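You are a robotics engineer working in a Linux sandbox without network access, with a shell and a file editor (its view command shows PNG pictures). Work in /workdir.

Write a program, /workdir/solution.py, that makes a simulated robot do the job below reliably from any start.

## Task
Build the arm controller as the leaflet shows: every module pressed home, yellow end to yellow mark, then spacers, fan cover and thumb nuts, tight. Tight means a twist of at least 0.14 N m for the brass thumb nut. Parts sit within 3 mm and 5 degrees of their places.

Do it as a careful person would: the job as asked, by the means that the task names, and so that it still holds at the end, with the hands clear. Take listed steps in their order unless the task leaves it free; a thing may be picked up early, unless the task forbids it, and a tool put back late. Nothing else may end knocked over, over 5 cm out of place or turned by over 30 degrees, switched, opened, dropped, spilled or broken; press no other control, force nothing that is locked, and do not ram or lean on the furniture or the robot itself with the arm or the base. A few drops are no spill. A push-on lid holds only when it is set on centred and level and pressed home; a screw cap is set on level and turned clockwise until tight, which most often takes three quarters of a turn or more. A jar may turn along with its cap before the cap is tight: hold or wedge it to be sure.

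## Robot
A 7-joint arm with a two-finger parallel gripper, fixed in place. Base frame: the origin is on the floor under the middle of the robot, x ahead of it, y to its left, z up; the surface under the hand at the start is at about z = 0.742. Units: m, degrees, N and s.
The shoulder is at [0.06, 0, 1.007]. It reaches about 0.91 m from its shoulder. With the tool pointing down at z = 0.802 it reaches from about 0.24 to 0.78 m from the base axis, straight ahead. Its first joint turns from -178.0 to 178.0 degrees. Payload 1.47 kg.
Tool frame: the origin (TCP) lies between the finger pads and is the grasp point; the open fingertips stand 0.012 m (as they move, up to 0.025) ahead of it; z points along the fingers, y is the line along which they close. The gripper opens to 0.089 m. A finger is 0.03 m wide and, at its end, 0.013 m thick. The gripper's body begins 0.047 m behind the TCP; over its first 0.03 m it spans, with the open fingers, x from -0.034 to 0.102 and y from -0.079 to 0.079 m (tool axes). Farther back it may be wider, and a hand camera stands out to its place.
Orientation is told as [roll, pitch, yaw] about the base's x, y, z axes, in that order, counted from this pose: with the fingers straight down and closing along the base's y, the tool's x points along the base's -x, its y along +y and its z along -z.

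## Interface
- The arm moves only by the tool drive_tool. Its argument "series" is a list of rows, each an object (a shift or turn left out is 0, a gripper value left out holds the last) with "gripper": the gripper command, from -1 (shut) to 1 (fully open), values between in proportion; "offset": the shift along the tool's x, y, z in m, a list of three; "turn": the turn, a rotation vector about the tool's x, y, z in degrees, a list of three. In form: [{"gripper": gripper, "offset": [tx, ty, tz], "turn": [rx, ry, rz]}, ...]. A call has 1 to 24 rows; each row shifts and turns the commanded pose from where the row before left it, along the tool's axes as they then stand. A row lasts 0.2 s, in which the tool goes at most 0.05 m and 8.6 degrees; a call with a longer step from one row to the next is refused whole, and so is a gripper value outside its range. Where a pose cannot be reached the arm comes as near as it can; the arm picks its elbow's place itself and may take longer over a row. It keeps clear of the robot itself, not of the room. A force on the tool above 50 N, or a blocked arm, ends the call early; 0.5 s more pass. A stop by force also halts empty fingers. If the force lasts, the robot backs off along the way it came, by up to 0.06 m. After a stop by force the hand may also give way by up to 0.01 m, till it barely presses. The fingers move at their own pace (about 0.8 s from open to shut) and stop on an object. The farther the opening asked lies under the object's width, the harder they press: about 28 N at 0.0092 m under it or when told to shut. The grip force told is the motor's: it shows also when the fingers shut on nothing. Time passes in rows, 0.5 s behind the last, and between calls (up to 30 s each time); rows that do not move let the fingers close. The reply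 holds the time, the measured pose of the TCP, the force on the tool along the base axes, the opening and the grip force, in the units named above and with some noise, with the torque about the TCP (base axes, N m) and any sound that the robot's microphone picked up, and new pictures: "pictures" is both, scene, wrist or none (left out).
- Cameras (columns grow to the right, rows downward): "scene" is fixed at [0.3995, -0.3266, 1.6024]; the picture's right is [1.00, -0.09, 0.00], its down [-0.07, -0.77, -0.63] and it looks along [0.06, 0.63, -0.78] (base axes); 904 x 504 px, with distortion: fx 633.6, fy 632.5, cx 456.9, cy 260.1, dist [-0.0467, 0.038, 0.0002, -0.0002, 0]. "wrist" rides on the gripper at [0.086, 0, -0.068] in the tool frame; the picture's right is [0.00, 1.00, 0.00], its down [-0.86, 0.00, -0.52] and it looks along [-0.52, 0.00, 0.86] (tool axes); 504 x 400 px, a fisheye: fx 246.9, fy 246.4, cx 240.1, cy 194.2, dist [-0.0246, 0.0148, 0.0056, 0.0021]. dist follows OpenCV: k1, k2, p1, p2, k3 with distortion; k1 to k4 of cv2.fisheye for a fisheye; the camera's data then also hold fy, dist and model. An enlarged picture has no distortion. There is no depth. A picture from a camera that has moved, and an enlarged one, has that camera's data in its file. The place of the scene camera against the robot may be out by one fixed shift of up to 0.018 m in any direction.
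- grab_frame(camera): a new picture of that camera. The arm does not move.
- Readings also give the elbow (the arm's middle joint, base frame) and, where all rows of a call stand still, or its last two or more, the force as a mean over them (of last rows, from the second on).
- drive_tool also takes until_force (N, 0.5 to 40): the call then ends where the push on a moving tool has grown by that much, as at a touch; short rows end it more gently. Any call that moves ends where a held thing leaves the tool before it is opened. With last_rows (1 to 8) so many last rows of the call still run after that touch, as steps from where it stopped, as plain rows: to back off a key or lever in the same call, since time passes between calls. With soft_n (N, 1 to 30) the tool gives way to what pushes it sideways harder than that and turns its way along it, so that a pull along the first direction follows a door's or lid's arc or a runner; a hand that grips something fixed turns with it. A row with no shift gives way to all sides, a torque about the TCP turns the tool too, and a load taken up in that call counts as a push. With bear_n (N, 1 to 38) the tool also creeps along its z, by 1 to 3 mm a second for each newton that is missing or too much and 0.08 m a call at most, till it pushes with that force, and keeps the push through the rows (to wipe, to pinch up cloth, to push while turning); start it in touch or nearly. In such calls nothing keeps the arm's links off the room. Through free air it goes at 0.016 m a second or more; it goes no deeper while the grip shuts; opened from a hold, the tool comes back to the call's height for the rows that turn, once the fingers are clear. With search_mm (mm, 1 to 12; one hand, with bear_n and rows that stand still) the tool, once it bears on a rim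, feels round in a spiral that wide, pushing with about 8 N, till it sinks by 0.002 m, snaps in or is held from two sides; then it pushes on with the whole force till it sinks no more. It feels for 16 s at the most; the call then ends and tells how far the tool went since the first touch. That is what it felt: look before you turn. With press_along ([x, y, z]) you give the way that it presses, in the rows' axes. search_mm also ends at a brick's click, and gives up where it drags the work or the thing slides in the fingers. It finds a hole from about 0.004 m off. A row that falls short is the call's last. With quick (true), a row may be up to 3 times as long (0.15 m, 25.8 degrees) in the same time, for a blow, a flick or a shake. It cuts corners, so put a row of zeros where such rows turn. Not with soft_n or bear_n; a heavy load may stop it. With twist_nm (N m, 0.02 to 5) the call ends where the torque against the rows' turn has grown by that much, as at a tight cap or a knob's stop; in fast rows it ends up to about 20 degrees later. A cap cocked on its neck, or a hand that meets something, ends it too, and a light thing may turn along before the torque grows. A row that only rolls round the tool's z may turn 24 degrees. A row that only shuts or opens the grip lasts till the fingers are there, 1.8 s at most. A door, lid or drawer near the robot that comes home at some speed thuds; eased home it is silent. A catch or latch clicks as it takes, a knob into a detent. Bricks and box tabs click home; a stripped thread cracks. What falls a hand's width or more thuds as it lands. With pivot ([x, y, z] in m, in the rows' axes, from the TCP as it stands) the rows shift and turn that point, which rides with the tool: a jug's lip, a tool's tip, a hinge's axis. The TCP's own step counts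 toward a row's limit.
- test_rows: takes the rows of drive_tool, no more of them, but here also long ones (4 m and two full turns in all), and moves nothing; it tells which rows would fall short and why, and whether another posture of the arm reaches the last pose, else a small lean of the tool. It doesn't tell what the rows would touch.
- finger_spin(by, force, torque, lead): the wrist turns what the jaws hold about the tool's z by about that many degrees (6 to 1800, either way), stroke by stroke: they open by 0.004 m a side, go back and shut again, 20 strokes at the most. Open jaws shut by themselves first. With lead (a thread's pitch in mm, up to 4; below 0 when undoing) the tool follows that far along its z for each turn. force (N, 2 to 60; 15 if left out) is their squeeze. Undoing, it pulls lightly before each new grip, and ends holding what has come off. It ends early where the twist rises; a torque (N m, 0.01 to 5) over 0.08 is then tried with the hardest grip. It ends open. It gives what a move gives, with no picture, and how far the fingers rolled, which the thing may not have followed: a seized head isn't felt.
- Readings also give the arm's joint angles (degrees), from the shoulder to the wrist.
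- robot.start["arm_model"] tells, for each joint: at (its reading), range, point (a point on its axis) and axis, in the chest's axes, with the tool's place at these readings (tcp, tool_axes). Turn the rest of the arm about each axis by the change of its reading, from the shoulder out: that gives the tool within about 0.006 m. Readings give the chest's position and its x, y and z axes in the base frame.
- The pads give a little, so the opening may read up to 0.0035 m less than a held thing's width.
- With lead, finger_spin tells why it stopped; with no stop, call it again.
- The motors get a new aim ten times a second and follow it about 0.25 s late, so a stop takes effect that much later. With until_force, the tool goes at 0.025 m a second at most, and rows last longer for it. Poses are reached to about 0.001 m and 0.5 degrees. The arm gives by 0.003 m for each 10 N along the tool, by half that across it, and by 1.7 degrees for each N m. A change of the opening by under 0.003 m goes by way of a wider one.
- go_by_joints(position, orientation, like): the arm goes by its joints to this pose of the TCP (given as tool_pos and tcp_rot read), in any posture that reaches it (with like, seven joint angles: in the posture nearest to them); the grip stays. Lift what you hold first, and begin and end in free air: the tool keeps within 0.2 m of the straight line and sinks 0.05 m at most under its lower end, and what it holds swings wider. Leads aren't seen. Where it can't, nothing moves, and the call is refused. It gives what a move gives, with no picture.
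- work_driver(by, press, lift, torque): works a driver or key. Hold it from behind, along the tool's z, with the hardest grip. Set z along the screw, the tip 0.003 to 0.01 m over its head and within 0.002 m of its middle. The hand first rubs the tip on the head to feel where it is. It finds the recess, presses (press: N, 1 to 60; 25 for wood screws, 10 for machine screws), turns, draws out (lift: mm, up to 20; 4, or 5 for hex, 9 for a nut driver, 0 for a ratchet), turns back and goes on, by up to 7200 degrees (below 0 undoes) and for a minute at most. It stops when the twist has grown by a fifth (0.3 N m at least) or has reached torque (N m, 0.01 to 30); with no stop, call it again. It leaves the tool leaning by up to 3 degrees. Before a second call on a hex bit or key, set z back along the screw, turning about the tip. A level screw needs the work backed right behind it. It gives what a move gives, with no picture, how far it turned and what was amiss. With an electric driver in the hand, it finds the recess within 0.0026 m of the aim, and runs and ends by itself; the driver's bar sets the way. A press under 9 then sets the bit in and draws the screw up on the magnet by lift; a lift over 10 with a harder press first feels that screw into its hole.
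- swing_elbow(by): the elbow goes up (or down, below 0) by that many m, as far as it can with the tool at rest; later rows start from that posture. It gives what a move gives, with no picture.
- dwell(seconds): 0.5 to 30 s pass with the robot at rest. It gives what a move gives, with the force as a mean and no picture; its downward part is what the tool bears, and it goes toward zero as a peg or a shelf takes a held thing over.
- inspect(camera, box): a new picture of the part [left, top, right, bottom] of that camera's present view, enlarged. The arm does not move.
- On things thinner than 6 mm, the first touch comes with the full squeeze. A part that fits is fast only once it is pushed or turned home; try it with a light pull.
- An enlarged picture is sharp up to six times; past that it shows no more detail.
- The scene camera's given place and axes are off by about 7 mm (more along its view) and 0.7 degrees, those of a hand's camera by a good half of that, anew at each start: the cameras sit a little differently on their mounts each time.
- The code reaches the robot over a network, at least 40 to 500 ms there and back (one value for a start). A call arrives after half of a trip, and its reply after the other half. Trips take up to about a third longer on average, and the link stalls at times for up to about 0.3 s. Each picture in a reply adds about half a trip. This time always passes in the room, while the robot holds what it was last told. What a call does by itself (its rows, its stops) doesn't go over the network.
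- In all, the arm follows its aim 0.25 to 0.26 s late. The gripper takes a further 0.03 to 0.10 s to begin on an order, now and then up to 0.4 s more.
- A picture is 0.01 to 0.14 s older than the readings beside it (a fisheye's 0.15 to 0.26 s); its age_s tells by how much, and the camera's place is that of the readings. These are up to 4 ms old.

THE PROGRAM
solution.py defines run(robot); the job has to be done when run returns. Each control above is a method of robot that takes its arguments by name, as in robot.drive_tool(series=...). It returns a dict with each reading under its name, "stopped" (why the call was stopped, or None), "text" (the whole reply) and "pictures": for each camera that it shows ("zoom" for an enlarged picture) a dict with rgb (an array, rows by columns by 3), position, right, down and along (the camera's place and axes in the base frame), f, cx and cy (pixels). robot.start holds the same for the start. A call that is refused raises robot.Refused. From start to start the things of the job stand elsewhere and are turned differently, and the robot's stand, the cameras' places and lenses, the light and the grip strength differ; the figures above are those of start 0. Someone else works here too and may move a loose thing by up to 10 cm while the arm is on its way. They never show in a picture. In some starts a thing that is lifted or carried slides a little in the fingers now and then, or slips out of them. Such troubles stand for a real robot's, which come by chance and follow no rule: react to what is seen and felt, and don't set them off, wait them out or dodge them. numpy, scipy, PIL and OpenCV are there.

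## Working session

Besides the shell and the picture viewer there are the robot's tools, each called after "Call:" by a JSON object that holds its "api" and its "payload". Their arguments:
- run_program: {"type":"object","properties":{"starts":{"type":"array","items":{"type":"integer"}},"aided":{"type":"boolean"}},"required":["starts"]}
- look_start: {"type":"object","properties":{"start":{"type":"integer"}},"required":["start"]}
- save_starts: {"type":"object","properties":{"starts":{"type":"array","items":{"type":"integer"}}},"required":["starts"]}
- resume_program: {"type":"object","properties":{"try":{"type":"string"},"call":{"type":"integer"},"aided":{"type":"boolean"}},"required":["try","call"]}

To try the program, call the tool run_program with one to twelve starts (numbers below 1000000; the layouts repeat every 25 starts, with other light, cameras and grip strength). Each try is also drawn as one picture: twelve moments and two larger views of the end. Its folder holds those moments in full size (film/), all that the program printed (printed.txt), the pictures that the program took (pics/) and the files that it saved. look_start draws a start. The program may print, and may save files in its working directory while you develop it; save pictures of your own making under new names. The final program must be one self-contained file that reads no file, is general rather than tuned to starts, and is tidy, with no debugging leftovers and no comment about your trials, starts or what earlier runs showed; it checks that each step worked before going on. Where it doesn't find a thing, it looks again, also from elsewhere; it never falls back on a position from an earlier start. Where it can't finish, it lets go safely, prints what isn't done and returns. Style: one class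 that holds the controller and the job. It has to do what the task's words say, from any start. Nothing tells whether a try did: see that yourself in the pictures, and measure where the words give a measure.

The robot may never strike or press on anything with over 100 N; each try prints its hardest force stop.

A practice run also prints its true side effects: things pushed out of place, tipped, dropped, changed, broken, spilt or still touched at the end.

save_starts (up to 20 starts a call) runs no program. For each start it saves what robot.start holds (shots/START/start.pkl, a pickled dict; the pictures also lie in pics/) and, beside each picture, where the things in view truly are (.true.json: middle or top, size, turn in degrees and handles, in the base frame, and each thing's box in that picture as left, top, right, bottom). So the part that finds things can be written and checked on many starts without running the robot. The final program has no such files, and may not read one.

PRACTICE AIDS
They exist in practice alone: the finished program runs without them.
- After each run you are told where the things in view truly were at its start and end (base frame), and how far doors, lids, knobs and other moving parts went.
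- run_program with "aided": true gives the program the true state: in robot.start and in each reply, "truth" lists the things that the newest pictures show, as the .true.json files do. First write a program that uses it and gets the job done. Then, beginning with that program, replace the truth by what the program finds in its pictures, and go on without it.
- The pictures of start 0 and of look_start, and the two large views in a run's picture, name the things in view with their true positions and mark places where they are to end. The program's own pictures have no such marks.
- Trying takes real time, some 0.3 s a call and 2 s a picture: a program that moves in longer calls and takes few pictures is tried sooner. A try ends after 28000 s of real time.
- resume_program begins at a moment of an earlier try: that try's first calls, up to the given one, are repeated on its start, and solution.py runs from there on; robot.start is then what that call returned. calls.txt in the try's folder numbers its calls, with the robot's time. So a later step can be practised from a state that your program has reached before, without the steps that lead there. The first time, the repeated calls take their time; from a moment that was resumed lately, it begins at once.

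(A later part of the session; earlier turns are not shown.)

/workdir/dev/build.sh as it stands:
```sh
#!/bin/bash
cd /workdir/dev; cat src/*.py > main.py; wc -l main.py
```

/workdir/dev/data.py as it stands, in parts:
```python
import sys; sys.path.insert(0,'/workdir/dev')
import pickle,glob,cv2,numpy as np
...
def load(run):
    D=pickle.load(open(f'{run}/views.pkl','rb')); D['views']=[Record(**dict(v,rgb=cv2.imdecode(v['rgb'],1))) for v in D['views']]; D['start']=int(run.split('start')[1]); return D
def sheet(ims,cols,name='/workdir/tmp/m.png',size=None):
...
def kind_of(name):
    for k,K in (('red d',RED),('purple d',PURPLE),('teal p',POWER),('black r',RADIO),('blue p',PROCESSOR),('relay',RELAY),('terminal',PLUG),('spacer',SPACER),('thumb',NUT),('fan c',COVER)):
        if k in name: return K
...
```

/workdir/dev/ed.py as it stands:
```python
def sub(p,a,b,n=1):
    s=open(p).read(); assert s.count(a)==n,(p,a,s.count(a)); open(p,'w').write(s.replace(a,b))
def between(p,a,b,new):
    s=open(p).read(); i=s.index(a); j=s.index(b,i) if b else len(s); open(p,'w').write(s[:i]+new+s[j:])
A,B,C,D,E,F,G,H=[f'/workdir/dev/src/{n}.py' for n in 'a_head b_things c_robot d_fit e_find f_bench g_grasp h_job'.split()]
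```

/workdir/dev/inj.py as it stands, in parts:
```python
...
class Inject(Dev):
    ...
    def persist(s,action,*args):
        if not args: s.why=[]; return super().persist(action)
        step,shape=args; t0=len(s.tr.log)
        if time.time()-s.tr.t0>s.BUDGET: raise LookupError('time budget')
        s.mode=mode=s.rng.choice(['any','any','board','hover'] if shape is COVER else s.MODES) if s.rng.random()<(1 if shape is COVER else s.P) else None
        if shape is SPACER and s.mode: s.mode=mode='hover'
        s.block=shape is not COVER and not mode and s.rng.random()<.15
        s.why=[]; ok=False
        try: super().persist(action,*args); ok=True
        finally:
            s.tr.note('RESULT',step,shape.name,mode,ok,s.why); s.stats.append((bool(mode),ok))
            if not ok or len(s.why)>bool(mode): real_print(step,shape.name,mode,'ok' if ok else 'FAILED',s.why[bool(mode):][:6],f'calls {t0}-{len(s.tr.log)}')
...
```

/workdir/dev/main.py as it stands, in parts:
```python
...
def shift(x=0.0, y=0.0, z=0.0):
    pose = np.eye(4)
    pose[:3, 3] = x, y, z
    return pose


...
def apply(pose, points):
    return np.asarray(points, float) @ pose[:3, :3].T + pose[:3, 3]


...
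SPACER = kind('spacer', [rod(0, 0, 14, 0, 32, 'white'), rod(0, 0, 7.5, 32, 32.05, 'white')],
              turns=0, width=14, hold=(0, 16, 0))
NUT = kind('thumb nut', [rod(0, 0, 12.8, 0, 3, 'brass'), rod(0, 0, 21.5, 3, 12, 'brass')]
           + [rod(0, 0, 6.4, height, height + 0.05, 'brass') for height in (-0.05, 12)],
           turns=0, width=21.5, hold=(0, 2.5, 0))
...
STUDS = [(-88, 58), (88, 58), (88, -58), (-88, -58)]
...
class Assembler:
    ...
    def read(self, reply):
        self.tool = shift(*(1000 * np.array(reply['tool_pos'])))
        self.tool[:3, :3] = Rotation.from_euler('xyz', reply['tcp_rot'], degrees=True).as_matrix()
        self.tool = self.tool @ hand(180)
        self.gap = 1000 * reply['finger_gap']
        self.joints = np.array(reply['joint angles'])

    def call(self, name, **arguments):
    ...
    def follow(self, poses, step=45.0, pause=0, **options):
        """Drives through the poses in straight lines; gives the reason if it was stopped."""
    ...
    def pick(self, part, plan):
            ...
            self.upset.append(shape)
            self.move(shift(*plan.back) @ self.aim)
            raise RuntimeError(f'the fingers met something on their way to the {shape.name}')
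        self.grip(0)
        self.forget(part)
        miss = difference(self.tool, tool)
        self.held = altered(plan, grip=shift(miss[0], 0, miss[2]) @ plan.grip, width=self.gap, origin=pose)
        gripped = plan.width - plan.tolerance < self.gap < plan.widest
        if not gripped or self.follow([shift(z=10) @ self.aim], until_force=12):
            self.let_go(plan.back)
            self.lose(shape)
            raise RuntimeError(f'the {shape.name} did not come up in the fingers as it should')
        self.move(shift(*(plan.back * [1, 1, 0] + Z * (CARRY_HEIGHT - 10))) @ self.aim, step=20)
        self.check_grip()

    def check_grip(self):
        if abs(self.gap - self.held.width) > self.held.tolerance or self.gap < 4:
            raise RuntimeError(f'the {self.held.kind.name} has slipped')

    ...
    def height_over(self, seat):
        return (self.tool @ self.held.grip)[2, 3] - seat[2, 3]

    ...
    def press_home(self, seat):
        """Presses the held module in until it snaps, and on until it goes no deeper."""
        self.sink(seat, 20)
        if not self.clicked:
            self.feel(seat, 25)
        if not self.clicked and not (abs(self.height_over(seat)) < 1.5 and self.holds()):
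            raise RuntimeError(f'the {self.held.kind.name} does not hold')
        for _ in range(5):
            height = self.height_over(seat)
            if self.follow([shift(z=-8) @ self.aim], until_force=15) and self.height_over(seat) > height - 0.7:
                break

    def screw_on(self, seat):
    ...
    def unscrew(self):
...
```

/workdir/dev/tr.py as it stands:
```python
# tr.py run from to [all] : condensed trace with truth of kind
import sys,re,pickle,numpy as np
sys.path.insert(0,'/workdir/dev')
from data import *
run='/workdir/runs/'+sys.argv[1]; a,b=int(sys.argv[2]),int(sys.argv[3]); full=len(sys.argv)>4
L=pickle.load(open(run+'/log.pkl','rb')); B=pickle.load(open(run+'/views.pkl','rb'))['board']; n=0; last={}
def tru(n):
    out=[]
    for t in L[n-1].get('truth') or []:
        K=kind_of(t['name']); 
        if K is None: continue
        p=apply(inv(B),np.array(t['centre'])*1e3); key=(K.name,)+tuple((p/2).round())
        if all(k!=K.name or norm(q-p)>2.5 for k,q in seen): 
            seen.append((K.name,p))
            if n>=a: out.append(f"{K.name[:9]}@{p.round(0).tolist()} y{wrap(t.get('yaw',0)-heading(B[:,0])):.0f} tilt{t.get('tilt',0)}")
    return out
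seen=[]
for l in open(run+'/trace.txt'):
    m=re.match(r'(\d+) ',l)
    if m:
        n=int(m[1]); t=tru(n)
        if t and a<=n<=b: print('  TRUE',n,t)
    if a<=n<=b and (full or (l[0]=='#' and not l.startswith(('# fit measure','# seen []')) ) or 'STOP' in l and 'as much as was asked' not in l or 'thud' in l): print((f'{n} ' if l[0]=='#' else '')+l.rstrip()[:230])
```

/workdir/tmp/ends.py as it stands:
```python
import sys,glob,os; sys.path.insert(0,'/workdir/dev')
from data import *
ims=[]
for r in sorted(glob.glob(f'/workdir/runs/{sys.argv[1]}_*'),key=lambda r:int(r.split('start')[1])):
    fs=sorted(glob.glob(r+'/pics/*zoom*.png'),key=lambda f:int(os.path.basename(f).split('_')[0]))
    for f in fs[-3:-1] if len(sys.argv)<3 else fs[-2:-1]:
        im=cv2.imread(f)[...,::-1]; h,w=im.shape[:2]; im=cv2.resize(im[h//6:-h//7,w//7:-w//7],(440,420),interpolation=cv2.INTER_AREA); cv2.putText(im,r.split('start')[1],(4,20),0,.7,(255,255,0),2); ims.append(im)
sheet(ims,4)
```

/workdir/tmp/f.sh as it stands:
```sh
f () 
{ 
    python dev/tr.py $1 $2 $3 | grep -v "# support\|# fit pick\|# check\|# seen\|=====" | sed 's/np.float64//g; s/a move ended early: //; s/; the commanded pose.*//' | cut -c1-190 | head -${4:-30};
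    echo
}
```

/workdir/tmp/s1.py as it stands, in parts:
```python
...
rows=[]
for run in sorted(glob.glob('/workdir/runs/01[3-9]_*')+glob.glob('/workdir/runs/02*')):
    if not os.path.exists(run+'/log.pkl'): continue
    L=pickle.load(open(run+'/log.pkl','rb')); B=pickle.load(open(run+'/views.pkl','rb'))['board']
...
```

Call:
{"api": "run_program", "payload": {"starts": [303,306,310,314,316,317], "aided": true}}

```text
start 303: the program ran to its end; ended at 3458 s after 1480 calls; force stops 0; side effects: none; picture: runs/029_start303/film.png
truly, at the start (base frame, m): white cover spacer middle [0.427, 0.515, 0.758], turned -87.0 degrees; white cover spacer middle [0.519, 0.396, 0.758], turned -70.0 degrees; white cover spacer middle [0.325, 0.345, 0.758], turned -179.0 degrees; white cover spacer middle [0.445, 0.454, 0.758], turned 81.0 degrees; clear fan cover middle [0.257, 0.452, 0.753], turned 34.0 degrees; red driver module middle [0.649, 0.198, 0.753], turned -160.0 degrees; purple driver module middle [0.61, 0.234, 0.753], turned 165.0 degrees; purple driver module middle [0.581, 0.109, 0.753], turned -59.0 degrees; red driver module middle [0.755, 0.247, 0.753], turned 64.0 degrees; blue processor stick middle [0.724, 0.13, 0.749], turned -116.0 degrees; black radio module middle [0.525, 0.189, 0.749], turned 63.0 degrees; teal power module middle [0.376, 0.171, 0.752], turned -172.0 degrees; orange relay middle [0.622, 0.314, 0.753], turned -21.0 degrees; orange relay middle [0.706, 0.193, 0.753], turned 118.0 degrees; green terminal plug middle [0.439, 0.147, 0.752], turned -124.0 degrees; green terminal plug middle [0.301, 0.266, 0.752], turned 112.0 degrees
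truly, at the end (base frame, m): white cover spacer middle [0.34, 0.31, 0.769], turned -26.0 degrees; white cover spacer middle [0.423, 0.392, 0.769], turned -115.0 degrees; white cover spacer middle [0.548, 0.268, 0.769], turned 95.0 degrees; white cover spacer middle [0.466, 0.185, 0.769], turned 114.0 degrees; clear fan cover middle [0.444, 0.289, 0.796], turned -45.0 degrees; red driver module middle [0.433, 0.35, 0.767], turned -45.0 degrees; purple driver module middle [0.458, 0.326, 0.767], turned -45.0 degrees; purple driver module middle [0.482, 0.302, 0.767], turned -45.0 degrees; red driver module middle [0.506, 0.278, 0.766], turned -45.0 degrees; blue processor stick middle [0.405, 0.323, 0.763], turned -45.0 degrees; black radio module middle [0.444, 0.285, 0.763], turned -45.0 degrees; teal power module middle [0.481, 0.248, 0.765], turned -45.0 degrees; orange relay middle [0.426, 0.246, 0.766], turned 135.0 degrees; orange relay middle [0.451, 0.221, 0.767], turned 135.0 degrees; green terminal plug middle [0.377, 0.295, 0.765], turned -45.0 degrees; green terminal plug middle [0.401, 0.271, 0.765], turned 135.0 degrees
4 teal power module hover ok ['the teal power module has slipped.'] calls 377-555
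8 orange relay None ok ['a move ended early: stopped in row 8: the he'] calls 727-813
The controller is built.
drops 5 recovered 5
done 20 t 3458.4 cpu 1468

start 306: the program ran to its end; ended at 2597 s after 1085 calls; force stops 0; side effects: none; picture: runs/029_start306/film.png
truly, at the start (base frame, m): white cover spacer middle [0.253, 0.655, 0.758], turned 104.0 degrees; white cover spacer middle [0.228, 0.465, 0.758], turned -65.0 degrees; white cover spacer middle [0.425, 0.401, 0.758], turned 154.0 degrees; white cover spacer middle [0.248, 0.747, 0.758], turned -135.0 degrees; clear fan cover middle [0.096, 0.521, 0.753], turned -128.0 degrees; red driver module middle [0.49, 0.115, 0.753], turned -101.0 degrees; purple driver module middle [0.469, 0.205, 0.753], turned -34.0 degrees; purple driver module middle [0.705, 0.376, 0.753], turned -164.0 degrees; red driver module middle [0.469, 0.387, 0.753], turned 16.0 degrees; blue processor stick middle [0.344, 0.443, 0.749], turned 120.0 degrees; black radio module middle [0.435, 0.171, 0.749], turned -101.0 degrees; teal power module middle [0.275, 0.227, 0.752], turned 98.0 degrees; orange relay middle [0.54, 0.192, 0.753], turned 73.0 degrees; orange relay middle [0.374, 0.206, 0.753], turned -171.0 degrees; green terminal plug middle [0.172, 0.308, 0.752], turned -179.0 degrees; green terminal plug middle [0.143, 0.353, 0.752], turned 61.0 degrees
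truly, at the end (base frame, m): white cover spacer middle [0.324, 0.256, 0.769], turned 79.0 degrees; white cover spacer middle [0.282, 0.463, 0.769], turned -82.0 degrees; white cover spacer middle [0.406, 0.338, 0.769], turned -153.0 degrees; white cover spacer middle [0.199, 0.381, 0.769], turned 155.0 degrees; clear fan cover middle [0.303, 0.36, 0.796], turned 135.0 degrees; red driver module middle [0.364, 0.349, 0.767], turned -45.0 degrees; purple driver module middle [0.316, 0.397, 0.767], turned -45.0 degrees; purple driver module middle [0.34, 0.373, 0.767], turned -45.0 degrees; red driver module middle [0.292, 0.421, 0.767], turned -45.0 degrees; blue processor stick middle [0.264, 0.394, 0.763], turned -45.0 degrees; black radio module middle [0.302, 0.355, 0.763], turned -45.0 degrees; teal power module middle [0.339, 0.318, 0.765], turned -44.0 degrees; orange relay middle [0.309, 0.292, 0.766], turned 135.0 degrees; orange relay middle [0.285, 0.316, 0.766], turned 135.0 degrees; green terminal plug middle [0.235, 0.366, 0.765], turned 135.0 degrees; green terminal plug middle [0.259, 0.342, 0.765], turned -45.0 degrees
2 purple driver None ok ['the purple driver is not where it was.'] calls 127-230
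The controller is built.
drops 3 recovered 3
done 20 t 2597.0 cpu 776

start 310: the program ran to its end; ended at 4064 s after 1640 calls; force stops 0; side effects: none; picture: runs/029_start310/film.png
truly, at the start (base frame, m): white cover spacer middle [0.282, 0.675, 0.758], turned -46.0 degrees; white cover spacer middle [0.446, 0.405, 0.758], turned -176.0 degrees; white cover spacer middle [0.256, 0.724, 0.758], turned -27.0 degrees; white cover spacer middle [0.344, 0.719, 0.758], turned -117.0 degrees; clear fan cover middle [0.245, 0.525, 0.753], turned 38.0 degrees; red driver module middle [0.534, 0.388, 0.753], turned -79.0 degrees; purple driver module middle [0.502, 0.287, 0.753], turned -93.0 degrees; purple driver module middle [0.53, 0.068, 0.753], turned 91.0 degrees; red driver module middle [0.433, 0.186, 0.753], turned -16.0 degrees; blue processor stick middle [0.298, 0.274, 0.749], turned 46.0 degrees; black radio module middle [0.244, 0.321, 0.749], turned 162.0 degrees; teal power module middle [0.532, 0.226, 0.752], turned -6.0 degrees; orange relay middle [0.562, 0.289, 0.753], turned -119.0 degrees; orange relay middle [0.406, 0.15, 0.753], turned -170.0 degrees; green terminal plug middle [0.507, 0.16, 0.752], turned 131.0 degrees; green terminal plug middle [0.465, 0.207, 0.752], turned 47.0 degrees
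truly, at the end (base frame, m): white cover spacer middle [0.477, 0.338, 0.769], turned 70.0 degrees; white cover spacer middle [0.352, 0.463, 0.769], turned -139.0 degrees; white cover spacer middle [0.27, 0.381, 0.769], turned 78.0 degrees; white cover spacer middle [0.395, 0.256, 0.769], turned -65.0 degrees; clear fan cover middle [0.373, 0.36, 0.796], turned 135.0 degrees; red driver module middle [0.363, 0.421, 0.767], turned -45.0 degrees; purple driver module middle [0.387, 0.397, 0.767], turned -45.0 degrees; purple driver module middle [0.411, 0.373, 0.767], turned -45.0 degrees; red driver module middle [0.435, 0.349, 0.766], turned -45.0 degrees; blue processor stick middle [0.334, 0.394, 0.763], turned -45.0 degrees; black radio module middle [0.373, 0.355, 0.763], turned -45.0 degrees; teal power module middle [0.41, 0.318, 0.765], turned -45.0 degrees; orange relay middle [0.356, 0.316, 0.766], turned -45.0 degrees; orange relay middle [0.38, 0.292, 0.766], turned 135.0 degrees; green terminal plug middle [0.33, 0.342, 0.765], turned 135.0 degrees; green terminal plug middle [0.306, 0.366, 0.765], turned 135.0 degrees
3 red driver board ok ['a move ended early: injected: the held thing'] calls 281-438
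The controller is built.
drops 9 recovered 9
done 20 t 4064.1 cpu 1223

start 314: the program ran to its end; ended at 3800 s after 1477 calls; force stops 1, the hardest at 61 N; side effects: none; picture: runs/029_start314/film.png
truly, at the start (base frame, m): white cover spacer middle [0.461, 0.578, 0.758], turned 108.0 degrees; white cover spacer middle [0.602, 0.351, 0.758], turned 152.0 degrees; white cover spacer middle [0.599, 0.393, 0.758], turned 39.0 degrees; white cover spacer middle [0.567, 0.372, 0.758], turned 69.0 degrees; clear fan cover middle [0.31, 0.457, 0.753], turned 32.0 degrees; red driver module middle [0.706, 0.055, 0.753], turned -52.0 degrees; purple driver module middle [0.778, 0.239, 0.753], turned -137.0 degrees; purple driver module middle [0.571, 0.428, 0.753], turned -41.0 degrees; red driver module middle [0.647, 0.19, 0.753], turned 172.0 degrees; blue processor stick middle [0.482, 0.139, 0.749], turned 127.0 degrees; black radio module middle [0.881, 0.234, 0.749], turned 126.0 degrees; teal power module middle [0.729, 0.101, 0.752], turned -77.0 degrees; orange relay middle [0.746, 0.153, 0.753], turned -76.0 degrees; orange relay middle [0.542, 0.116, 0.753], turned 132.0 degrees; green terminal plug middle [0.649, 0.135, 0.752], turned 44.0 degrees; green terminal plug middle [0.511, 0.419, 0.752], turned -171.0 degrees
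truly, at the end (base frame, m): white cover spacer middle [0.411, 0.31, 0.769], turned 94.0 degrees; white cover spacer middle [0.618, 0.267, 0.769], turned -140.0 degrees; white cover spacer middle [0.536, 0.186, 0.769], turned 74.0 degrees; white cover spacer middle [0.494, 0.392, 0.769], turned 131.0 degrees; clear fan cover middle [0.515, 0.289, 0.796], turned -45.0 degrees; red driver module middle [0.576, 0.278, 0.767], turned -45.0 degrees; purple driver module middle [0.552, 0.302, 0.766], turned -45.0 degrees; purple driver module middle [0.528, 0.326, 0.767], turned -45.0 degrees; red driver module middle [0.504, 0.35, 0.767], turned -45.0 degrees; blue processor stick middle [0.476, 0.323, 0.763], turned -45.0 degrees; black radio module middle [0.515, 0.284, 0.763], turned -45.0 degrees; teal power module middle [0.552, 0.247, 0.766], turned -45.0 degrees; orange relay middle [0.521, 0.221, 0.766], turned -45.0 degrees; orange relay middle [0.497, 0.245, 0.766], turned 135.0 degrees; green terminal plug middle [0.472, 0.271, 0.765], turned 135.0 degrees; green terminal plug middle [0.448, 0.295, 0.765], turned 135.0 degrees
17 thumb nut hover ok ['the thumb nut did not come up in the fingers', 'the thumb nut did not come up in the fingers', 'the thumb nut did not come up in the fingers', 'the thumb nut did not come up in the fingers', 'the thumb nut did not come up in the fingers', 'the thumb nut did not come up in the fingers'] calls 985-1371
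The controller is built.
drops 3 recovered 3
done 20 t 3799.9 cpu 895

start 316: the program ran to its end; ended at 3068 s after 1302 calls; force stops 0; side effects: none; picture: runs/029_start316/film.png
truly, at the start (base frame, m): white cover spacer middle [0.444, 0.46, 0.758], turned -94.0 degrees; white cover spacer middle [0.632, 0.379, 0.758], turned -138.0 degrees; white cover spacer middle [0.711, 0.31, 0.758], turned -160.0 degrees; white cover spacer middle [0.361, 0.298, 0.758], turned 127.0 degrees; clear fan cover middle [0.299, 0.477, 0.753], turned 37.0 degrees; red driver module middle [0.504, 0.463, 0.753], turned 175.0 degrees; purple driver module middle [0.41, 0.221, 0.753], turned 158.0 degrees; purple driver module middle [0.666, 0.085, 0.753], turned -110.0 degrees; red driver module middle [0.677, 0.291, 0.753], turned 129.0 degrees; blue processor stick middle [0.564, 0.441, 0.749], turned -177.0 degrees; black radio module middle [0.684, 0.188, 0.749], turned 99.0 degrees; teal power module middle [0.471, 0.176, 0.752], turned 120.0 degrees; orange relay middle [0.659, 0.329, 0.753], turned -110.0 degrees; orange relay middle [0.86, 0.224, 0.753], turned 62.0 degrees; green terminal plug middle [0.381, 0.256, 0.752], turned 159.0 degrees; green terminal plug middle [0.6, 0.067, 0.752], turned -158.0 degrees
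truly, at the end (base frame, m): white cover spacer middle [0.536, 0.185, 0.769], turned 144.0 degrees; white cover spacer middle [0.493, 0.392, 0.769], turned -105.0 degrees; white cover spacer middle [0.411, 0.31, 0.769], turned -58.0 degrees; white cover spacer middle [0.618, 0.268, 0.769], turned 44.0 degrees; clear fan cover middle [0.514, 0.289, 0.796], turned -45.0 degrees; red driver module middle [0.577, 0.278, 0.767], turned -45.0 degrees; purple driver module middle [0.528, 0.326, 0.767], turned -45.0 degrees; purple driver module middle [0.552, 0.302, 0.766], turned -45.0 degrees; red driver module middle [0.504, 0.35, 0.767], turned -45.0 degrees; blue processor stick middle [0.476, 0.323, 0.763], turned -45.0 degrees; black radio module middle [0.515, 0.284, 0.763], turned -44.0 degrees; teal power module middle [0.552, 0.247, 0.765], turned -45.0 degrees; orange relay middle [0.497, 0.245, 0.766], turned -45.0 degrees; orange relay middle [0.521, 0.221, 0.766], turned 135.0 degrees; green terminal plug middle [0.447, 0.295, 0.765], turned 135.0 degrees; green terminal plug middle [0.472, 0.271, 0.765], turned -45.0 degrees
The controller is built.
drops 7 recovered 7
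done 20 t 3067.5 cpu 844

start 317: the program ran to its end; ended at 614 s after 272 calls; force stops 0; side effects: ctl driver on the floor; picture: runs/029_start317/film.png
truly, at the start (base frame, m): white cover spacer middle [0.191, 0.645, 0.758], turned -105.0 degrees; white cover spacer middle [0.25, 0.682, 0.758], turned 175.0 degrees; white cover spacer middle [0.432, 0.373, 0.758], turned -64.0 degrees; white cover spacer middle [0.367, 0.516, 0.758], turned -70.0 degrees; clear fan cover middle [0.117, 0.519, 0.753], turned 47.0 degrees; red driver module middle [0.53, 0.203, 0.753], turned -15.0 degrees; purple driver module middle [0.224, 0.274, 0.753], turned 148.0 degrees; purple driver module middle [0.5, 0.053, 0.753], turned -77.0 degrees; red driver module middle [0.438, 0.009, 0.753], turned -108.0 degrees; blue processor stick middle [0.458, 0.137, 0.749], turned 141.0 degrees; black radio module middle [0.406, 0.194, 0.749], turned -178.0 degrees; teal power module middle [0.481, 0.188, 0.752], turned 115.0 degrees; orange relay middle [0.501, 0.329, 0.753], turned -1.0 degrees; orange relay middle [0.637, 0.242, 0.753], turned -156.0 degrees; green terminal plug middle [0.373, 0.137, 0.752], turned 50.0 degrees; green terminal plug middle [0.172, 0.387, 0.752], turned -120.0 degrees
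truly, at the end (base frame, m): white cover spacer middle [0.432, 0.373, 0.758], turned -64.0 degrees; white cover spacer middle [0.367, 0.516, 0.758], turned -70.0 degrees; clear fan cover middle [0.117, 0.519, 0.753], turned 47.0 degrees; red driver module middle [0.327, 0.385, 0.767], turned -45.0 degrees; purple driver module middle [0.5, 0.053, 0.753], turned -77.0 degrees; red driver module middle [0.438, 0.009, 0.753], turned -108.0 degrees; blue processor stick middle [0.458, 0.137, 0.749], turned 141.0 degrees; black radio module middle [0.406, 0.194, 0.749], turned -178.0 degrees; teal power module middle [0.481, 0.188, 0.752], turned 115.0 degrees; orange relay middle [0.501, 0.329, 0.753], turned -1.0 degrees; orange relay middle [0.637, 0.242, 0.753], turned -156.0 degrees; green terminal plug middle [0.373, 0.137, 0.752], turned 50.0 degrees; green terminal plug middle [0.172, 0.387, 0.752], turned -120.0 degrees; brass thumb nut middle [0.119, 0.35, 0.748], turned -149.0 degrees; brass thumb nut middle [0.344, 0.474, 0.748], turned 162.0 degrees; brass thumb nut middle [0.416, 0.458, 0.748], turned 60.0 degrees
1 purple driver board FAILED ['a move ended early: injected: the held thing'] calls 87-270
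Giving up: search cut short.
Not fitted: purple driver, purple driver, red driver, teal power module, black radio module, blue processor, orange relay, orange relay, green plug, green plug, spacer, spacer, spacer, spacer, fan cover, thumb nut, thumb nut, thumb nut, thumb nut
drops 1 recovered 0
done 1 t 613.6 cpu 176
```

```bash
cd /workdir; . tmp/f.sh; f 029_start314 985 1375 70; f 029_start317 87 150 30; grep -c "# clearing for" runs/029*/trace.txt
```

```text
985 # RESULT 16 thumb nut None True []
994 # board search None
1004 # studied thumb nut@[-48.0, -125.0] y35 m0.97 t1.17 q0.97 z0.2 ['thum']
1017 # INJECT hover [87.0, 58.0, 73.0]
1023 # !!!!! the thumb nut has slipped
1044 # vote 1.75 [84.0, 54.0, 51.0] thumb nut@[88.0, 58.0] y-4 m0.94 t1.04 q0.94
1044 # board search ('thumb nut@[88.0, 58.0] y-4 m0.94 t1.04', 'z47.0', 'q0.94')
1054 # !!!!! the thumb nut did not come up in the fingers as it should
1072 # vote 1.76 [84.0, 54.0, 51.0] thumb nut@[88.0, 58.0] y144 m1.00 t1.10 q1.00
1072 # board search ('thumb nut@[88.0, 58.0] y144 m1.00 t1.10', 'z47.0', 'q1.00')
1083 # !!!!! the thumb nut did not come up in the fingers as it should
1103 # vote 1.74 [84.0, 54.0, 51.0] thumb nut@[88.0, 58.0] y33 m0.94 t1.05 q0.94
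1103 # board search ('thumb nut@[88.0, 58.0] y33 m0.94 t1.05', 'z47.0', 'q0.94')
1113 # !!!!! the thumb nut did not come up in the fingers as it should
1131 # vote 1.76 [84.0, 54.0, 51.0] thumb nut@[88.0, 58.0] y-61 m0.98 t1.09 q0.98
1131 # board search ('thumb nut@[88.0, 58.0] y-61 m0.98 t1.09', 'z47.0', 'q0.98')
1141 # !!!!! the thumb nut did not come up in the fingers as it should
1161 # vote 1.74 [90.0, 54.0, 48.0] thumb nut@[88.0, 58.0] y68 m0.96 t1.07 q0.96
1161 # board search ('thumb nut@[88.0, 58.0] y68 m0.96 t1.07', 'z47.0', 'q0.96')
1171 # !!!!! the thumb nut did not come up in the fingers as it should
1191 # vote 1.75 [84.0, 54.0, 51.0] thumb nut@[88.0, 58.0] y-176 m0.99 t1.10 q0.99
1191 # board search ('thumb nut@[88.0, 58.0] y-176 m0.99 t1.10', 'z47.0', 'q0.99')
1202 # !!!!! the thumb nut did not come up in the fingers as it should
1222 # vote 1.75 [84.0, 54.0, 51.0] thumb nut@[88.0, 58.0] y-103 m0.97 t1.08 q0.97
1222 # board search ('thumb nut@[88.0, 58.0] y-103 m0.97 t1.08', 'z47.0', 'q0.97')
1232 # !!!!! the thumb nut did not come up in the fingers as it should
1250 # vote 1.75 [84.0, 54.0, 51.0] thumb nut@[88.0, 58.0] y-38 m0.99 t1.10 q0.99
1250 # board search ('thumb nut@[88.0, 58.0] y-38 m0.99 t1.10', 'z47.0', 'q0.99')
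1260 # !!!!! the thumb nut did not come up in the fingers as it should
1280 # vote 1.76 [84.0, 54.0, 51.0] thumb nut@[88.0, 58.0] y-118 m0.97 t1.08 q0.97
1280 # board search ('thumb nut@[88.0, 58.0] y-118 m0.97 t1.08', 'z47.0', 'q0.97')
1291 # !!!!! the thumb nut did not come up in the fingers as it should
1309 # vote 1.76 [84.0, 54.0, 51.0] thumb nut@[88.0, 58.0] y10 m0.99 t1.09 q0.99
1309 # board search ('thumb nut@[88.0, 58.0] y10 m0.99 t1.09', 'z47.0', 'q0.99')
1320 # !!!!! the thumb nut did not come up in the fingers as it should
1339 # vote 1.75 [84.0, 54.0, 51.0] thumb nut@[89.0, 58.0] y99 m0.97 t1.08 q0.97
1339 # board search ('thumb nut@[89.0, 58.0] y99 m0.97 t1.08', 'z47.0', 'q0.97')
1354 # miss [0.05, 0.4, 10.31]
1360 finger_spin by=1440 force=20 torque=0.22 lead=1 t3292.2 [617.7, 267.5, 815.3] [0.1, -0.8, 146.5] gap 32.3 STOP the twist at the wrist rose to the torque asked for ['stops so far: 1, the
1360 # screwed [-0.28, -0.05, -0.39]
1371 # RESULT 17 thumb nut hover True ['the thumb nut has slipped.', 'the thumb nut did not come up in the fingers', 'the thumb nut did not come up in the fingers', 'the thumb nut did not co

87 # fit seated red driver q0.84 [-0.04, -0.26, 1.1, -0.9, 0.55, 0.34]
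87 # fit seated red driver q0.84 [-0.03, -0.27, -0.8, -0.87, 0.55, 0.36]
87 # fit seated red driver q0.85 [0.05, -0.31, -2.5, -0.82, 0.1, 0.24]
87 # RESULT 0 red driver None True []
  TRUE 91 ['purple dr@[-6.0, -105.0, 1.0] y-163 tilt0']
  TRUE 92 ['purple dr@[23.0, -95.0, 1.0] y-162 tilt0']
94 # !!!!! the purple driver is not where it was
113 # vote 0.73 [27.0, -84.0, 3.0] purple dr@[23.0, -96.0] y-162 up1.00 m0.95 t1.07 q0.95
113 # board search ('purple dr@[23.0, -96.0] y-162 up1.00 m0.95 t1.07', 'z-2.0', 'q0.95')
  TRUE 121 ['purple dr@[22.0, -97.0, 10.0] y-162 tilt5']
  TRUE 122 ['purple dr@[19.0, -94.0, 65.0] y-162 tilt5']
122 # INJECT board [6.0, -50.0, 94.0]
  TRUE 123 ['purple dr@[-154.0, -167.0, 2.0] y20 tilt121']
  TRUE 124 ['purple dr@[-413.0, -478.0, -744.0] y-70 tilt97']
124 drive series=1 g=0.0 t272.3 [309.7, 289.0, 846.3] [3.5, -0.8, -146.6] gap 0.1 ['heard: thud']
124 # !!!!! injected: the held thing left the tool
134 # board search None

runs/029_start303/trace.txt:1
runs/029_start306/trace.txt:0
runs/029_start310/trace.txt:2
runs/029_start314/trace.txt:3
runs/029_start316/trace.txt:0
runs/029_start317/trace.txt:0
```

```bash
cd /workdir; awk '/^1044 /,/^1057 /' runs/029_start314/trace.txt | cut -c1-230; grep -n "STOP" runs/029_start314/trace.txt | grep -v "as much as was asked\|torque asked" | cut -c1-260; awk '/^1339 /,/^1362 /' runs/029_start314/trace.txt | cut -c1-230
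```

```text
1044 inspect box=[162, 34, 316, 189]
# vote 1.75 [84.0, 54.0, 51.0] thumb nut@[88.0, 58.0] y-4 m0.94 t1.04 q0.94
# board search ('thumb nut@[88.0, 58.0] y-4 m0.94 t1.04', 'z47.0', 'q0.94')
1045 go_by_joints  t2385.6 [618.3, 267.5, 871.6] [0.1, -0.1, 101.5] gap 27.8 ['stops so far: 1, the hardest at 61 N'] cpu13.9
1046 drive series=1 g=31.5 t2387.2 [618.0, 267.8, 871.7] [0.1, -0.1, 101.5] gap 32.0 ['stops so far: 1, the hardest at 61 N']
1047 dwell  t2388.6 [618.0, 267.8, 871.8] [0.1, -0.1, 101.5] gap 32.0 ['stops so far: 1, the hardest at 61 N']
1048 inspect box=[157, 111, 318, 272]
# fit pick thumb nut q0.72 [0.14, 0.09, -0.36, -0.0, 0.0, -2.21]
# support 0.71
# support 0.80
1049 drive series=1 t2390.3 [619.2, 267.2, 846.6] [-0.1, -0.2, 99.2] gap 32.0 ['stops so far: 1, the hardest at 61 N']
1050 drive series=3 until_force=5 t2392.8 [618.2, 267.0, 820.9] [-0.1, -0.1, 99.2] gap 32.0 ['stops so far: 1, the hardest at 61 N']
1051 drive series=1 g=0.0 t2394.2 [617.9, 267.0, 821.2] [0.0, -0.1, 99.2] gap 21.2 F[-2.1, -0.8, 0.8] ['stops so far: 1, the hardest at 61 N']
1052 drive series=1 until_force=12 t2395.7 [617.9, 267.0, 820.5] [0.0, -0.1, 99.2] gap 21.2 STOP stopped in row 1: the force on the tool changed by as much as was asked ['stops so far: 1, the hardest at 61 N']
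1053 drive series=1 g=28.2 t2397.0 [618.2, 267.1, 821.2] [0.0, -0.1, 99.2] gap 28.3 ['stops so far: 1, the hardest at 61 N']
1054 drive series=4 t2398.7 [617.3, 267.6, 871.0] [0.0, -0.1, 99.2] gap 28.3 ['stops so far: 1, the hardest at 61 N']
# !!!!! the thumb nut did not come up in the fingers as it should 
# ===== 17 thumb nut
1055 go_by_joints  t2402.0 [457.0, 253.5, 998.8] [0.1, 12.1, -147.4] gap 28.3 ['stops so far: 1, the hardest at 61 N']
1056 dwell  t2403.4 [457.2, 253.6, 998.7] [0.1, 12.1, -147.5] gap 28.3 ['stops so far: 1, the hardest at 61 N']
1057 inspect box=[130, 3, 347, 220]
407:294 drive series=1 until_force=15 t632.7 [553.2, 248.6, 778.1] [-0.1, 0.0, -134.8] gap 36.0 F[-5.7, -0.3, 1.9] STOP stopped in row 1: the force on the tool passed its limit at 61 N (the readings are from after the st ['stops so far: 1, the hardest at 61 N'
1186:852 drive series=11 t1781.9 [438.1, 372.6, 844.9] [0.0, 0.1, 168.3] gap 0.2 STOP stopped in row 9: the held thing left the tool ['stops so far: 1, the hardest at 61 N']
1339 inspect box=[162, 34, 316, 188]
# vote 1.75 [84.0, 54.0, 51.0] thumb nut@[89.0, 58.0] y99 m0.97 t1.08 q0.97
# board search ('thumb nut@[89.0, 58.0] y99 m0.97 t1.08', 'z47.0', 'q0.97')
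1340 go_by_joints  t3123.9 [617.7, 266.9, 870.8] [0.3, 0.2, 83.6] gap 28.2 ['stops so far: 1, the hardest at 61 N'] cpu15.1
1341 drive series=1 g=31.5 t3125.5 [618.3, 267.2, 871.7] [0.0, 0.1, 83.7] gap 31.4 ['stops so far: 1, the hardest at 61 N']
1342 dwell  t3126.9 [618.4, 267.2, 871.6] [0.0, 0.1, 83.7] gap 31.4 ['stops so far: 1, the hardest at 61 N']
1343 inspect box=[156, 112, 317, 272]
# fit pick thumb nut q0.75 [-0.04, -0.08, -0.25, -0.0, 0.0, -4.16]
# support 0.89
# support 0.99
1344 drive series=1 t3128.9 [618.3, 267.2, 845.8] [-0.1, 0.0, 79.4] gap 31.4 ['stops so far: 1, the hardest at 61 N']
1345 drive series=3 until_force=5 t3131.2 [618.1, 267.5, 821.0] [-0.1, 0.0, 79.4] gap 31.4 ['stops so far: 1, the hardest at 61 N']
1346 drive series=1 g=0.0 t3132.9 [618.1, 267.6, 821.2] [-0.1, 0.0, 79.4] gap 21.1 ['stops so far: 1, the hardest at 61 N']
1347 drive series=1 until_force=12 t3134.2 [618.1, 267.3, 831.3] [-0.1, 0.0, 79.4] gap 21.1 ['stops so far: 1, the hardest at 61 N']
1348 drive series=3 t3135.7 [617.8, 267.3, 886.9] [-0.1, 0.0, 79.4] gap 21.1 ['stops so far: 1, the hardest at 61 N']
1349 drive series=24 t3142.0 [617.7, 267.1, 857.4] [0.2, 0.0, -106.9] gap 21.1 ['stops so far: 1, the hardest at 61 N']
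1350 drive series=10 t3144.9 [618.7, 266.5, 844.7] [0.3, 0.0, -35.0] gap 21.1 ['stops so far: 1, the hardest at 61 N']
1351 dwell  t3146.3 [618.8, 266.7, 845.0] [0.3, 0.0, -35.1] gap 21.1 ['stops so far: 1, the hardest at 61 N']
1352 inspect box=[167, 174, 304, 311]
# fit measure_grip thumb nut q0.66 [0.14, 0.18, 0.37, 1.01, -1.75, 0.04]
# fit measure_grip thumb nut q0.26 [-0.4, -0.07, -0.53, -0.73, 1.34, 0.02]
# fit measure_grip thumb nut q0.29 [-0.25, 0.08, 0.5, 0.17, -0.28, 0.01]
# fit measure_grip thumb nut q0.27 [-0.3, -0.03, -0.4, -0.16, 0.24, 0.02]
1353 drive series=1 until_force=2.5 t3148.8 [618.3, 266.8, 825.6] [0.3, 0.0, -34.6] gap 21.1 ['stops so far: 1, the hardest at 61 N']
1354 drive series=2 until_force=5 t3150.2 [618.2, 267.6, 826.0] [0.3, 0.0, -34.6] gap 21.1 ['stops so far: 1, the hardest at 61 N']
# miss [0.05, 0.4, 10.31]
1355 drive series=1 until_force=2 t3151.6 [618.0, 267.2, 821.4] [0.1, 0.0, -34.7] gap 21.1 STOP stopped in row 1: the force on the tool changed by as much as was asked ['stops so far: 1, the hardest at 61 N']
1356 drive series=17 bear_n=3 t3155.9 [618.1, 267.5, 820.5] [0.1, -0.1, 70.4] gap 21.1 F[-0.8, 0.1, 2.3] ['stops so far: 1, the hardest at 61 N']
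1357 drive series=1 until_force=2.5 t3157.2 [618.1, 267.5, 820.5] [0.1, -0.1, 70.5] gap 21.1 STOP stopped in row 1: the force on the tool changed by as much as was asked ['stops so far: 1, the hardest at 61 N']
1358 drive series=1 until_force=4 t3158.3 [618.1, 267.5, 820.5] [0.1, -0.1, 70.1] gap 21.1 ['stops so far: 1, the hardest at 61 N']
1359 finger_spin by=1440 force=20 torque=0.22 lead=1 t3226.3 [617.7, 266.9, 818.1] [0.8, 0.4, 29.6] gap 32.3 ['stops so far: 1, the hardest at 61 N', 'fingers rolled: 1120.0', 'strokes: 7']
1360 finger_spin by=1440 force=20 torque=0.22 lead=1 t3292.2 [617.7, 267.5, 815.3] [0.1, -0.8, 146.5] gap 32.3 STOP the twist at the wrist rose to the torque asked for ['stops so far: 1, the hardest at 61 N', 'fingers rolled: 820.
# screwed [-0.28, -0.05, -0.39]
1361 drive series=1 g=39.3 t3293.5 [617.7, 267.5, 815.3] [0.1, -0.8, 146.5] gap 39.2 ['stops so far: 1, the hardest at 61 N']
1362 drive series=4 t3295.3 [616.0, 268.4, 865.2] [0.1, -0.8, 146.5] gap 39.2 ['stops so far: 1, the hardest at 61 N']
```

```bash
cd /workdir; awk '/^286 /,/^298 /' runs/029_start314/trace.txt | cut -c1-260; grep -h "# pressed" runs/02[459]*/trace.txt | python -c "
import sys,re,collections
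R=[(float(l.split()[2]),eval(l[l.index('['):])) for l in sys.stdin]
print(len(R)); import numpy as np
m=np.array([max(r[1]) for r in R]); print(np.percentile(m,[0,10,50,90,99,100]))
print(collections.Counter(len(r[1]) for r in R))
for r in R[:25]: print(r)
for r in R:
    if max(r[1])>36: print('big',r)
"; grep -h "passed its limit" runs/02*/trace.txt | cut -c1-200
```

```text
286 inspect box=[165, 177, 306, 319]
# fit measure_grip teal power module q0.82 [0.27, -0.23, -0.33, 0.01, 0.04, -0.17]
# fit measure_grip teal power module q0.57 [0.13, 0.93, 0.71, 1.66, 0.14, -0.24]
# fit measure_grip teal power module q0.34 [-0.03, -0.28, 0.29, -1.41, 0.1, 0.05]
# fit measure_grip teal power module q0.38 [-0.05, 0.01, 0.28, 0.13, -0.05, -0.13]
287 drive series=1 until_force=2.5 t623.2 [550.2, 247.8, 791.7] [0.1, -0.1, -134.8] gap 36.0
288 drive series=2 until_force=5 t624.5 [551.1, 247.0, 791.7] [0.2, -0.1, -134.8] gap 36.0
# miss [0.24, -0.12, 9.6]
289 drive series=1 until_force=20 t626.3 [551.1, 247.1, 784.1] [0.0, -0.1, -134.8] gap 36.0 F[0.1, 2.3, -5.4] STOP stopped in row 1: the force on the tool changed by as much as was asked ['heard: snap']
# sunk [0.17, 0.05, 2.0] True
290 drive series=1 until_force=15 t627.6 [551.1, 247.0, 783.9] [0.2, 0.1, -134.9] gap 36.0 F[-5.6, -0.6, 7.1]
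291 drive series=1 until_force=15 t628.8 [551.4, 246.9, 782.3] [0.1, 0.0, -134.8] gap 36.0 F[-12.6, -4.2, 18.0]
292 drive series=1 until_force=15 t630.0 [552.4, 248.1, 779.1] [0.1, 0.3, -134.8] gap 36.0 F[-14.3, -5.8, 27.6]
293 drive series=1 until_force=15 t631.4 [553.2, 248.5, 777.6] [0.0, 0.1, -134.8] gap 36.0 F[-18.9, -6.8, 39.2]
294 drive series=1 until_force=15 t632.7 [553.2, 248.6, 778.1] [-0.1, 0.0, -134.8] gap 36.0 F[-5.7, -0.3, 1.9] STOP stopped in row 1: the force on the tool passed its limit at 61 N (the readings are from after the st ['stops so far: 1, the hardest at 61 N']
# pressed -4.0 [-5.0, 7.0, 18.0, 28.0, 39.0, 2.0]
295 drive series=1 g=43.0 t634.9 [553.3, 248.8, 778.3] [0.0, 0.1, -134.8] gap 42.6 ['stops so far: 1, the hardest at 61 N']
296 drive series=4 t636.6 [554.9, 247.7, 825.1] [0.0, 0.1, -134.8] gap 42.6 ['stops so far: 1, the hardest at 61 N']
297 go_by_joints  t638.5 [457.1, 253.7, 999.1] [-0.1, 12.0, -147.5] gap 42.6 ['stops so far: 1, the hardest at 61 N']
298 dwell  t640.0 [457.2, 253.7, 999.0] [-0.2, 11.9, -147.5] gap 42.6 ['stops so far: 1, the hardest at 61 N']
174
[ 0.    1.    1.    2.   17.16 39.  ]
Counter({2: 164, 3: 7, 4: 2, 6: 1})
(0.68, [1.0, 2.0])
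(0.59, [1.0, 1.0])
(0.48, [1.0, -0.0])
(0.5, [2.0, 0.0])
(0.38, [0.0, 1.0])
(0.24, [1.0, 1.0])
(0.75, [0.0, 2.0])
(0.24, [1.0, 1.0])
(-0.16, [1.0, 1.0])
(-0.22, [2.0, 1.0])
(-1.92, [1.0, -0.0])
(0.72, [1.0, 1.0])
(-0.17, [1.0, 1.0])
(0.34, [2.0, 1.0])
(0.49, [1.0, -0.0])
(-0.1, [2.0, 2.0])
(1.44, [1.0, -0.0])
(-0.49, [2.0, 1.0])
(-0.3, [1.0, 1.0])
(-0.65, [0.0, 1.0])
(-0.56, [1.0, 2.0])
(-0.59, [-3.0, 6.0, 0.0])
(0.14, [1.0, 0.0])
(0.62, [0.0, 1.0])
(0.69, [2.0, 2.0])
big (-4.0, [-5.0, 7.0, 18.0, 28.0, 39.0, 2.0])
1193 finger_spin by=1440 force=20 torque=0.22 lead=1 t2524.9 [501.1, 220.7, 812.6] [-0.3, -0.5, -171.0] gap 21.5 Mz0.11 STOP the force on the tool passed its limit at 50 N (the readings are from after
294 drive series=1 until_force=15 t632.7 [553.2, 248.6, 778.1] [-0.1, 0.0, -134.8] gap 36.0 F[-5.7, -0.3, 1.9] STOP stopped in row 1: the force on the tool passed its limit at 61 N (the readings are f
```

```bash
cd /workdir; cat > tmp/s2.py <<'EOF'
import sys,time,re; sys.path.insert(0,'/workdir/dev')
from data import *
import os
rows=[]
for run in sorted(glob.glob('/workdir/runs/01[6-9]_*')+glob.glob('/workdir/runs/02*')):
    if not os.path.exists(run+'/log.pkl'): continue
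    L=pickle.load(open(run+'/log.pkl','rb')); B=pickle.load(open(run+'/views.pkl','rb'))['board']
    if B is None: continue
    n=0; cur=None; inj=None; last=-99
    for l in open(run+'/trace.txt'):
        if l[0].isdigit(): n=int(l.split()[0])
        if l.startswith('# ====='): cur=' '.join(l.split()[3:])
        if l.startswith('# INJECT'): inj=(n,l.split()[2],eval(l[l.index('['):]))
        if l.startswith('# !!!!!') and ('left the tool' in l or 'slipped' in l) and n>last+4:
            last=n
            injected=inj is not None and n-inj[0]<9
            P=lambda x:[apply(inv(B),np.array(t['centre'])*1e3) for t in x.get('truth') or [] if kind_of(t['name']) and kind_of(t['name']).name==cur]
            k=n-1
            while k>n-12 and not any(p[2]>45 for p in P(L[k])): k-=1
            before=[p for x in L[max(0,k-60):k+1] for p in P(x)]
            after=[p for x in L[n-1:n+25] for p in P(x) if all(norm(p-q)>4 for q in before) and p[2]<50]
            e=[x for x in L[:n] if 'tool_pos' in x][-1]
            p=np.array(inj[2]) if injected else apply(inv(B),np.array(e['tool_pos'])*1e3)
            if not after: continue
            q=min(after,key=lambda q:q[2]) if min(q[2] for q in after)<-100 else after[min(2,len(after)-1)]
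            mode=inj[1] if injected else 'nat-'+('move' if 'left' in l else 'rest')
            rows.append((os.path.basename(run),n,cur,mode,p,q))
import collections
G=collections.defaultdict(list)
for r in rows:
    d=999 if r[5][2]<-100 else norm((r[4]-r[5])[:2]); over='board' if (abs(r[4][:2])<(105,70)).all() else 'mat'
    G[r[3],over].append(d); G['kind',r[2].split()[-1]].append(d)
for k,v in sorted(G.items()): print(k,len(v),np.percentile(v,[25,50,75,90]).round(0),'>120:',sum(x>120 for x in v),'floor',sum(x==999 for x in v))
for r in rows:
    if r[5][2]<-100: print(r[:4],r[4].round(0),r[5].round(0))
EOF
python tmp/s2.py
```

```text
('any', 'board') 8 [15. 18. 37. 88.] >120: 1 floor 0
('any', 'mat') 18 [  7.  19.  54. 105.] >120: 0 floor 0
('board', 'board') 95 [ 34.  63.  95. 140.] >120: 14 floor 7
('board', 'mat') 5 [ 65.  83. 107. 642.] >120: 1 floor 1
('hover', 'board') 53 [ 1.  3. 14. 40.] >120: 1 floor 0
('kind', 'cover') 7 [ 0.  0.  3. 63.] >120: 1 floor 0
('kind', 'driver') 68 [ 14.  62. 105. 131.] >120: 8 floor 4
('kind', 'module') 36 [17. 48. 71. 95.] >120: 2 floor 0
('kind', 'plug') 27 [ 17.  26.  79. 121.] >120: 3 floor 1
('kind', 'processor') 11 [41. 63. 74. 85.] >120: 1 floor 0
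('kind', 'relay') 27 [ 35.  62. 121. 484.] >120: 7 floor 3
('kind', 'spacer') 35 [  1.   1.  80. 114.] >120: 3 floor 0
('nat-move', 'board') 12 [ 74. 102. 151. 167.] >120: 5 floor 0
('nat-move', 'mat') 14 [ 47.  83. 107. 143.] >120: 2 floor 0
('nat-rest', 'board') 5 [ 26.  53.  96. 139.] >120: 1 floor 0
('nat-rest', 'mat') 1 [46. 46. 46. 46.] >120: 0 floor 0
('017_start102', 572, 'green plug', 'board') [ 80. -47.  91.] [ 464. -107. -746.]
('018_start125', 144, 'purple driver', 'board') [100.  21.  91.] [  24.  189. -742.]
('018_start125', 769, 'orange relay', 'board') [-54. -68.  92.] [ 100. -579. -745.]
('018_start134', 1387, 'orange relay', 'board') [ 35. -70.  94.] [ 640. -191. -745.]
('018_start137', 226, 'purple driver', 'board') [ 67. -40.  95.] [ 358. -876. -746.]
('021_start179', 704, 'orange relay', 'board') [ 77. -61. 106.] [-105.   69. -744.]
('025_start238', 105, 'purple driver', 'board') [ 78. -26.  96.] [ 225. -158. -746.]
('029_start317', 124, 'purple driver', 'board') [  6. -50.  94.] [-413. -478. -745.]
```

```bash
cd /workdir; cat > /tmp/e.py <<'EOF'
from ed import *
sub(C,"""        self.gap = 1000 * reply['finger_gap']
""","""        self.gap = 1000 * reply['finger_gap']
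        self.force = norm(reply['wrist_force'])
""")
sub(H,"""            if self.follow([shift(z=-8) @ self.aim], until_force=15) and self.height_over(seat) > height - 0.7:
                break
""","""            stop = self.follow([shift(z=-8) @ self.aim], until_force=15)
            if self.force > 20 or stop and self.height_over(seat) > height - 0.7:
                break
        self.follow([self.tool])
""")
sub(G,"""        if not gripped or self.follow([shift(z=10) @ self.aim], until_force=12):
""","""        if not gripped or not self.comes_up():
""")
sub(G,'''    def check_grip(self):
''','''    def comes_up(self):
        """Whether the held part follows a short lift; a nut that has caught on a stud is unscrewed for it."""
        stop = self.follow([shift(z=10) @ self.aim], until_force=12)
        on_stud = norm(apply(inv(self.board), self.tool[:3, 3])[:2] - STUDS, axis=1).min() < 4
        if stop and on_stud and self.held.kind is NUT and self.gap > 4:
            self.unscrew()
            stop = self.follow([shift(z=10) @ self.aim], until_force=12)
        return not stop

    def check_grip(self):
''')
sub('inj.py',"""        if shape is SPACER and s.mode: s.mode=mode='hover'
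""","""        if shape is NUT and s.rng.random()<.6: s.mode=mode='hover'
""")
sub('inj.py',"P=0.2;","P=0.12;")
EOF
cd dev; PYTHONPATH=. python /tmp/e.py && ./build.sh; awk 'length>120' main.py; cd ..; . tmp/f.sh; grep -A12 "# clearing for" runs/029_start3{03,10,14}/trace.txt | grep "#" | grep -v "# seen\|# fit\|# support" | cut -c1-200; python tmp/ends.py 029
```

```text
1658 main.py
runs/029_start303/trace.txt:# clearing for purple dr@[224.0, -30.0] y-14 m0.82 t1.11
runs/029_start303/trace.txt-# moving thumb nut@[176.0, 12.0] y46 m1.00 t1.50 [0.0, 0.0, 0.0, -0.0, 3.0, 0.0, 0.0] room 8 w 21 fall 0.0 up 1.00
runs/029_start303/trace.txt-# clearing thumb nut@[176.0, 12.0] y46 m1.00 t1.50
runs/029_start310/trace.txt:# clearing for purple dr@[143.0, 40.0] y-48 m0.87 t1.14
runs/029_start310/trace.txt-# moving orange re@[183.0, 84.0] y106 m0.83 t1.25 [0.0, -0.0, 0.0, 0.0, 3.0, -0.0, 0.0] room 8 w 15 fall 0.0 up 1.00
runs/029_start310/trace.txt-# clearing orange re@[183.0, 84.0] y106 m0.83 t1.25
runs/029_start310/trace.txt:# clearing for thumb nut@[-318.0, 74.0] y151 m0.97 t1.17
runs/029_start310/trace.txt-# studied thumb nut@[-322.0, 120.0] y-31 m0.92 t1.12 q0.92 z-0.6 ['thum']
runs/029_start314/trace.txt:# clearing for red drive@[300.0, -30.0] y-7 m0.90 t1.18
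runs/029_start314/trace.txt-# moving teal powe@[284.0, 19.0] y-32 m0.77 t0.93 [-0.0, -0.0, 0.0, 0.0, 3.0, 0.0, 0.0] room 8 w 20 fall 0.0 up 1.00
runs/029_start314/trace.txt-# clearing teal powe@[284.0, 19.0] y-32 m0.77 t0.93
runs/029_start314/trace.txt:# clearing for blue proc@[82.0, -129.0] y171 m0.96 t1.30
runs/029_start314/trace.txt-# moving thumb nut@[27.0, -115.0] y48 m1.00 t1.50 [0.0, -0.0, -0.0, 0.0, 3.0, 0.0, 0.0] room 8 w 21 fall 0.0 up 1.00
runs/029_start314/trace.txt-# clearing thumb nut@[27.0, -115.0] y48 m1.00 t1.50
runs/029_start314/trace.txt:# clearing for thumb nut@[-48.0, -125.0] y47 m0.93 t1.13
runs/029_start314/trace.txt-# studied thumb nut@[-97.0, -131.0] y58 m0.94 t1.14 q0.94 z-0.0 ['thum']
```

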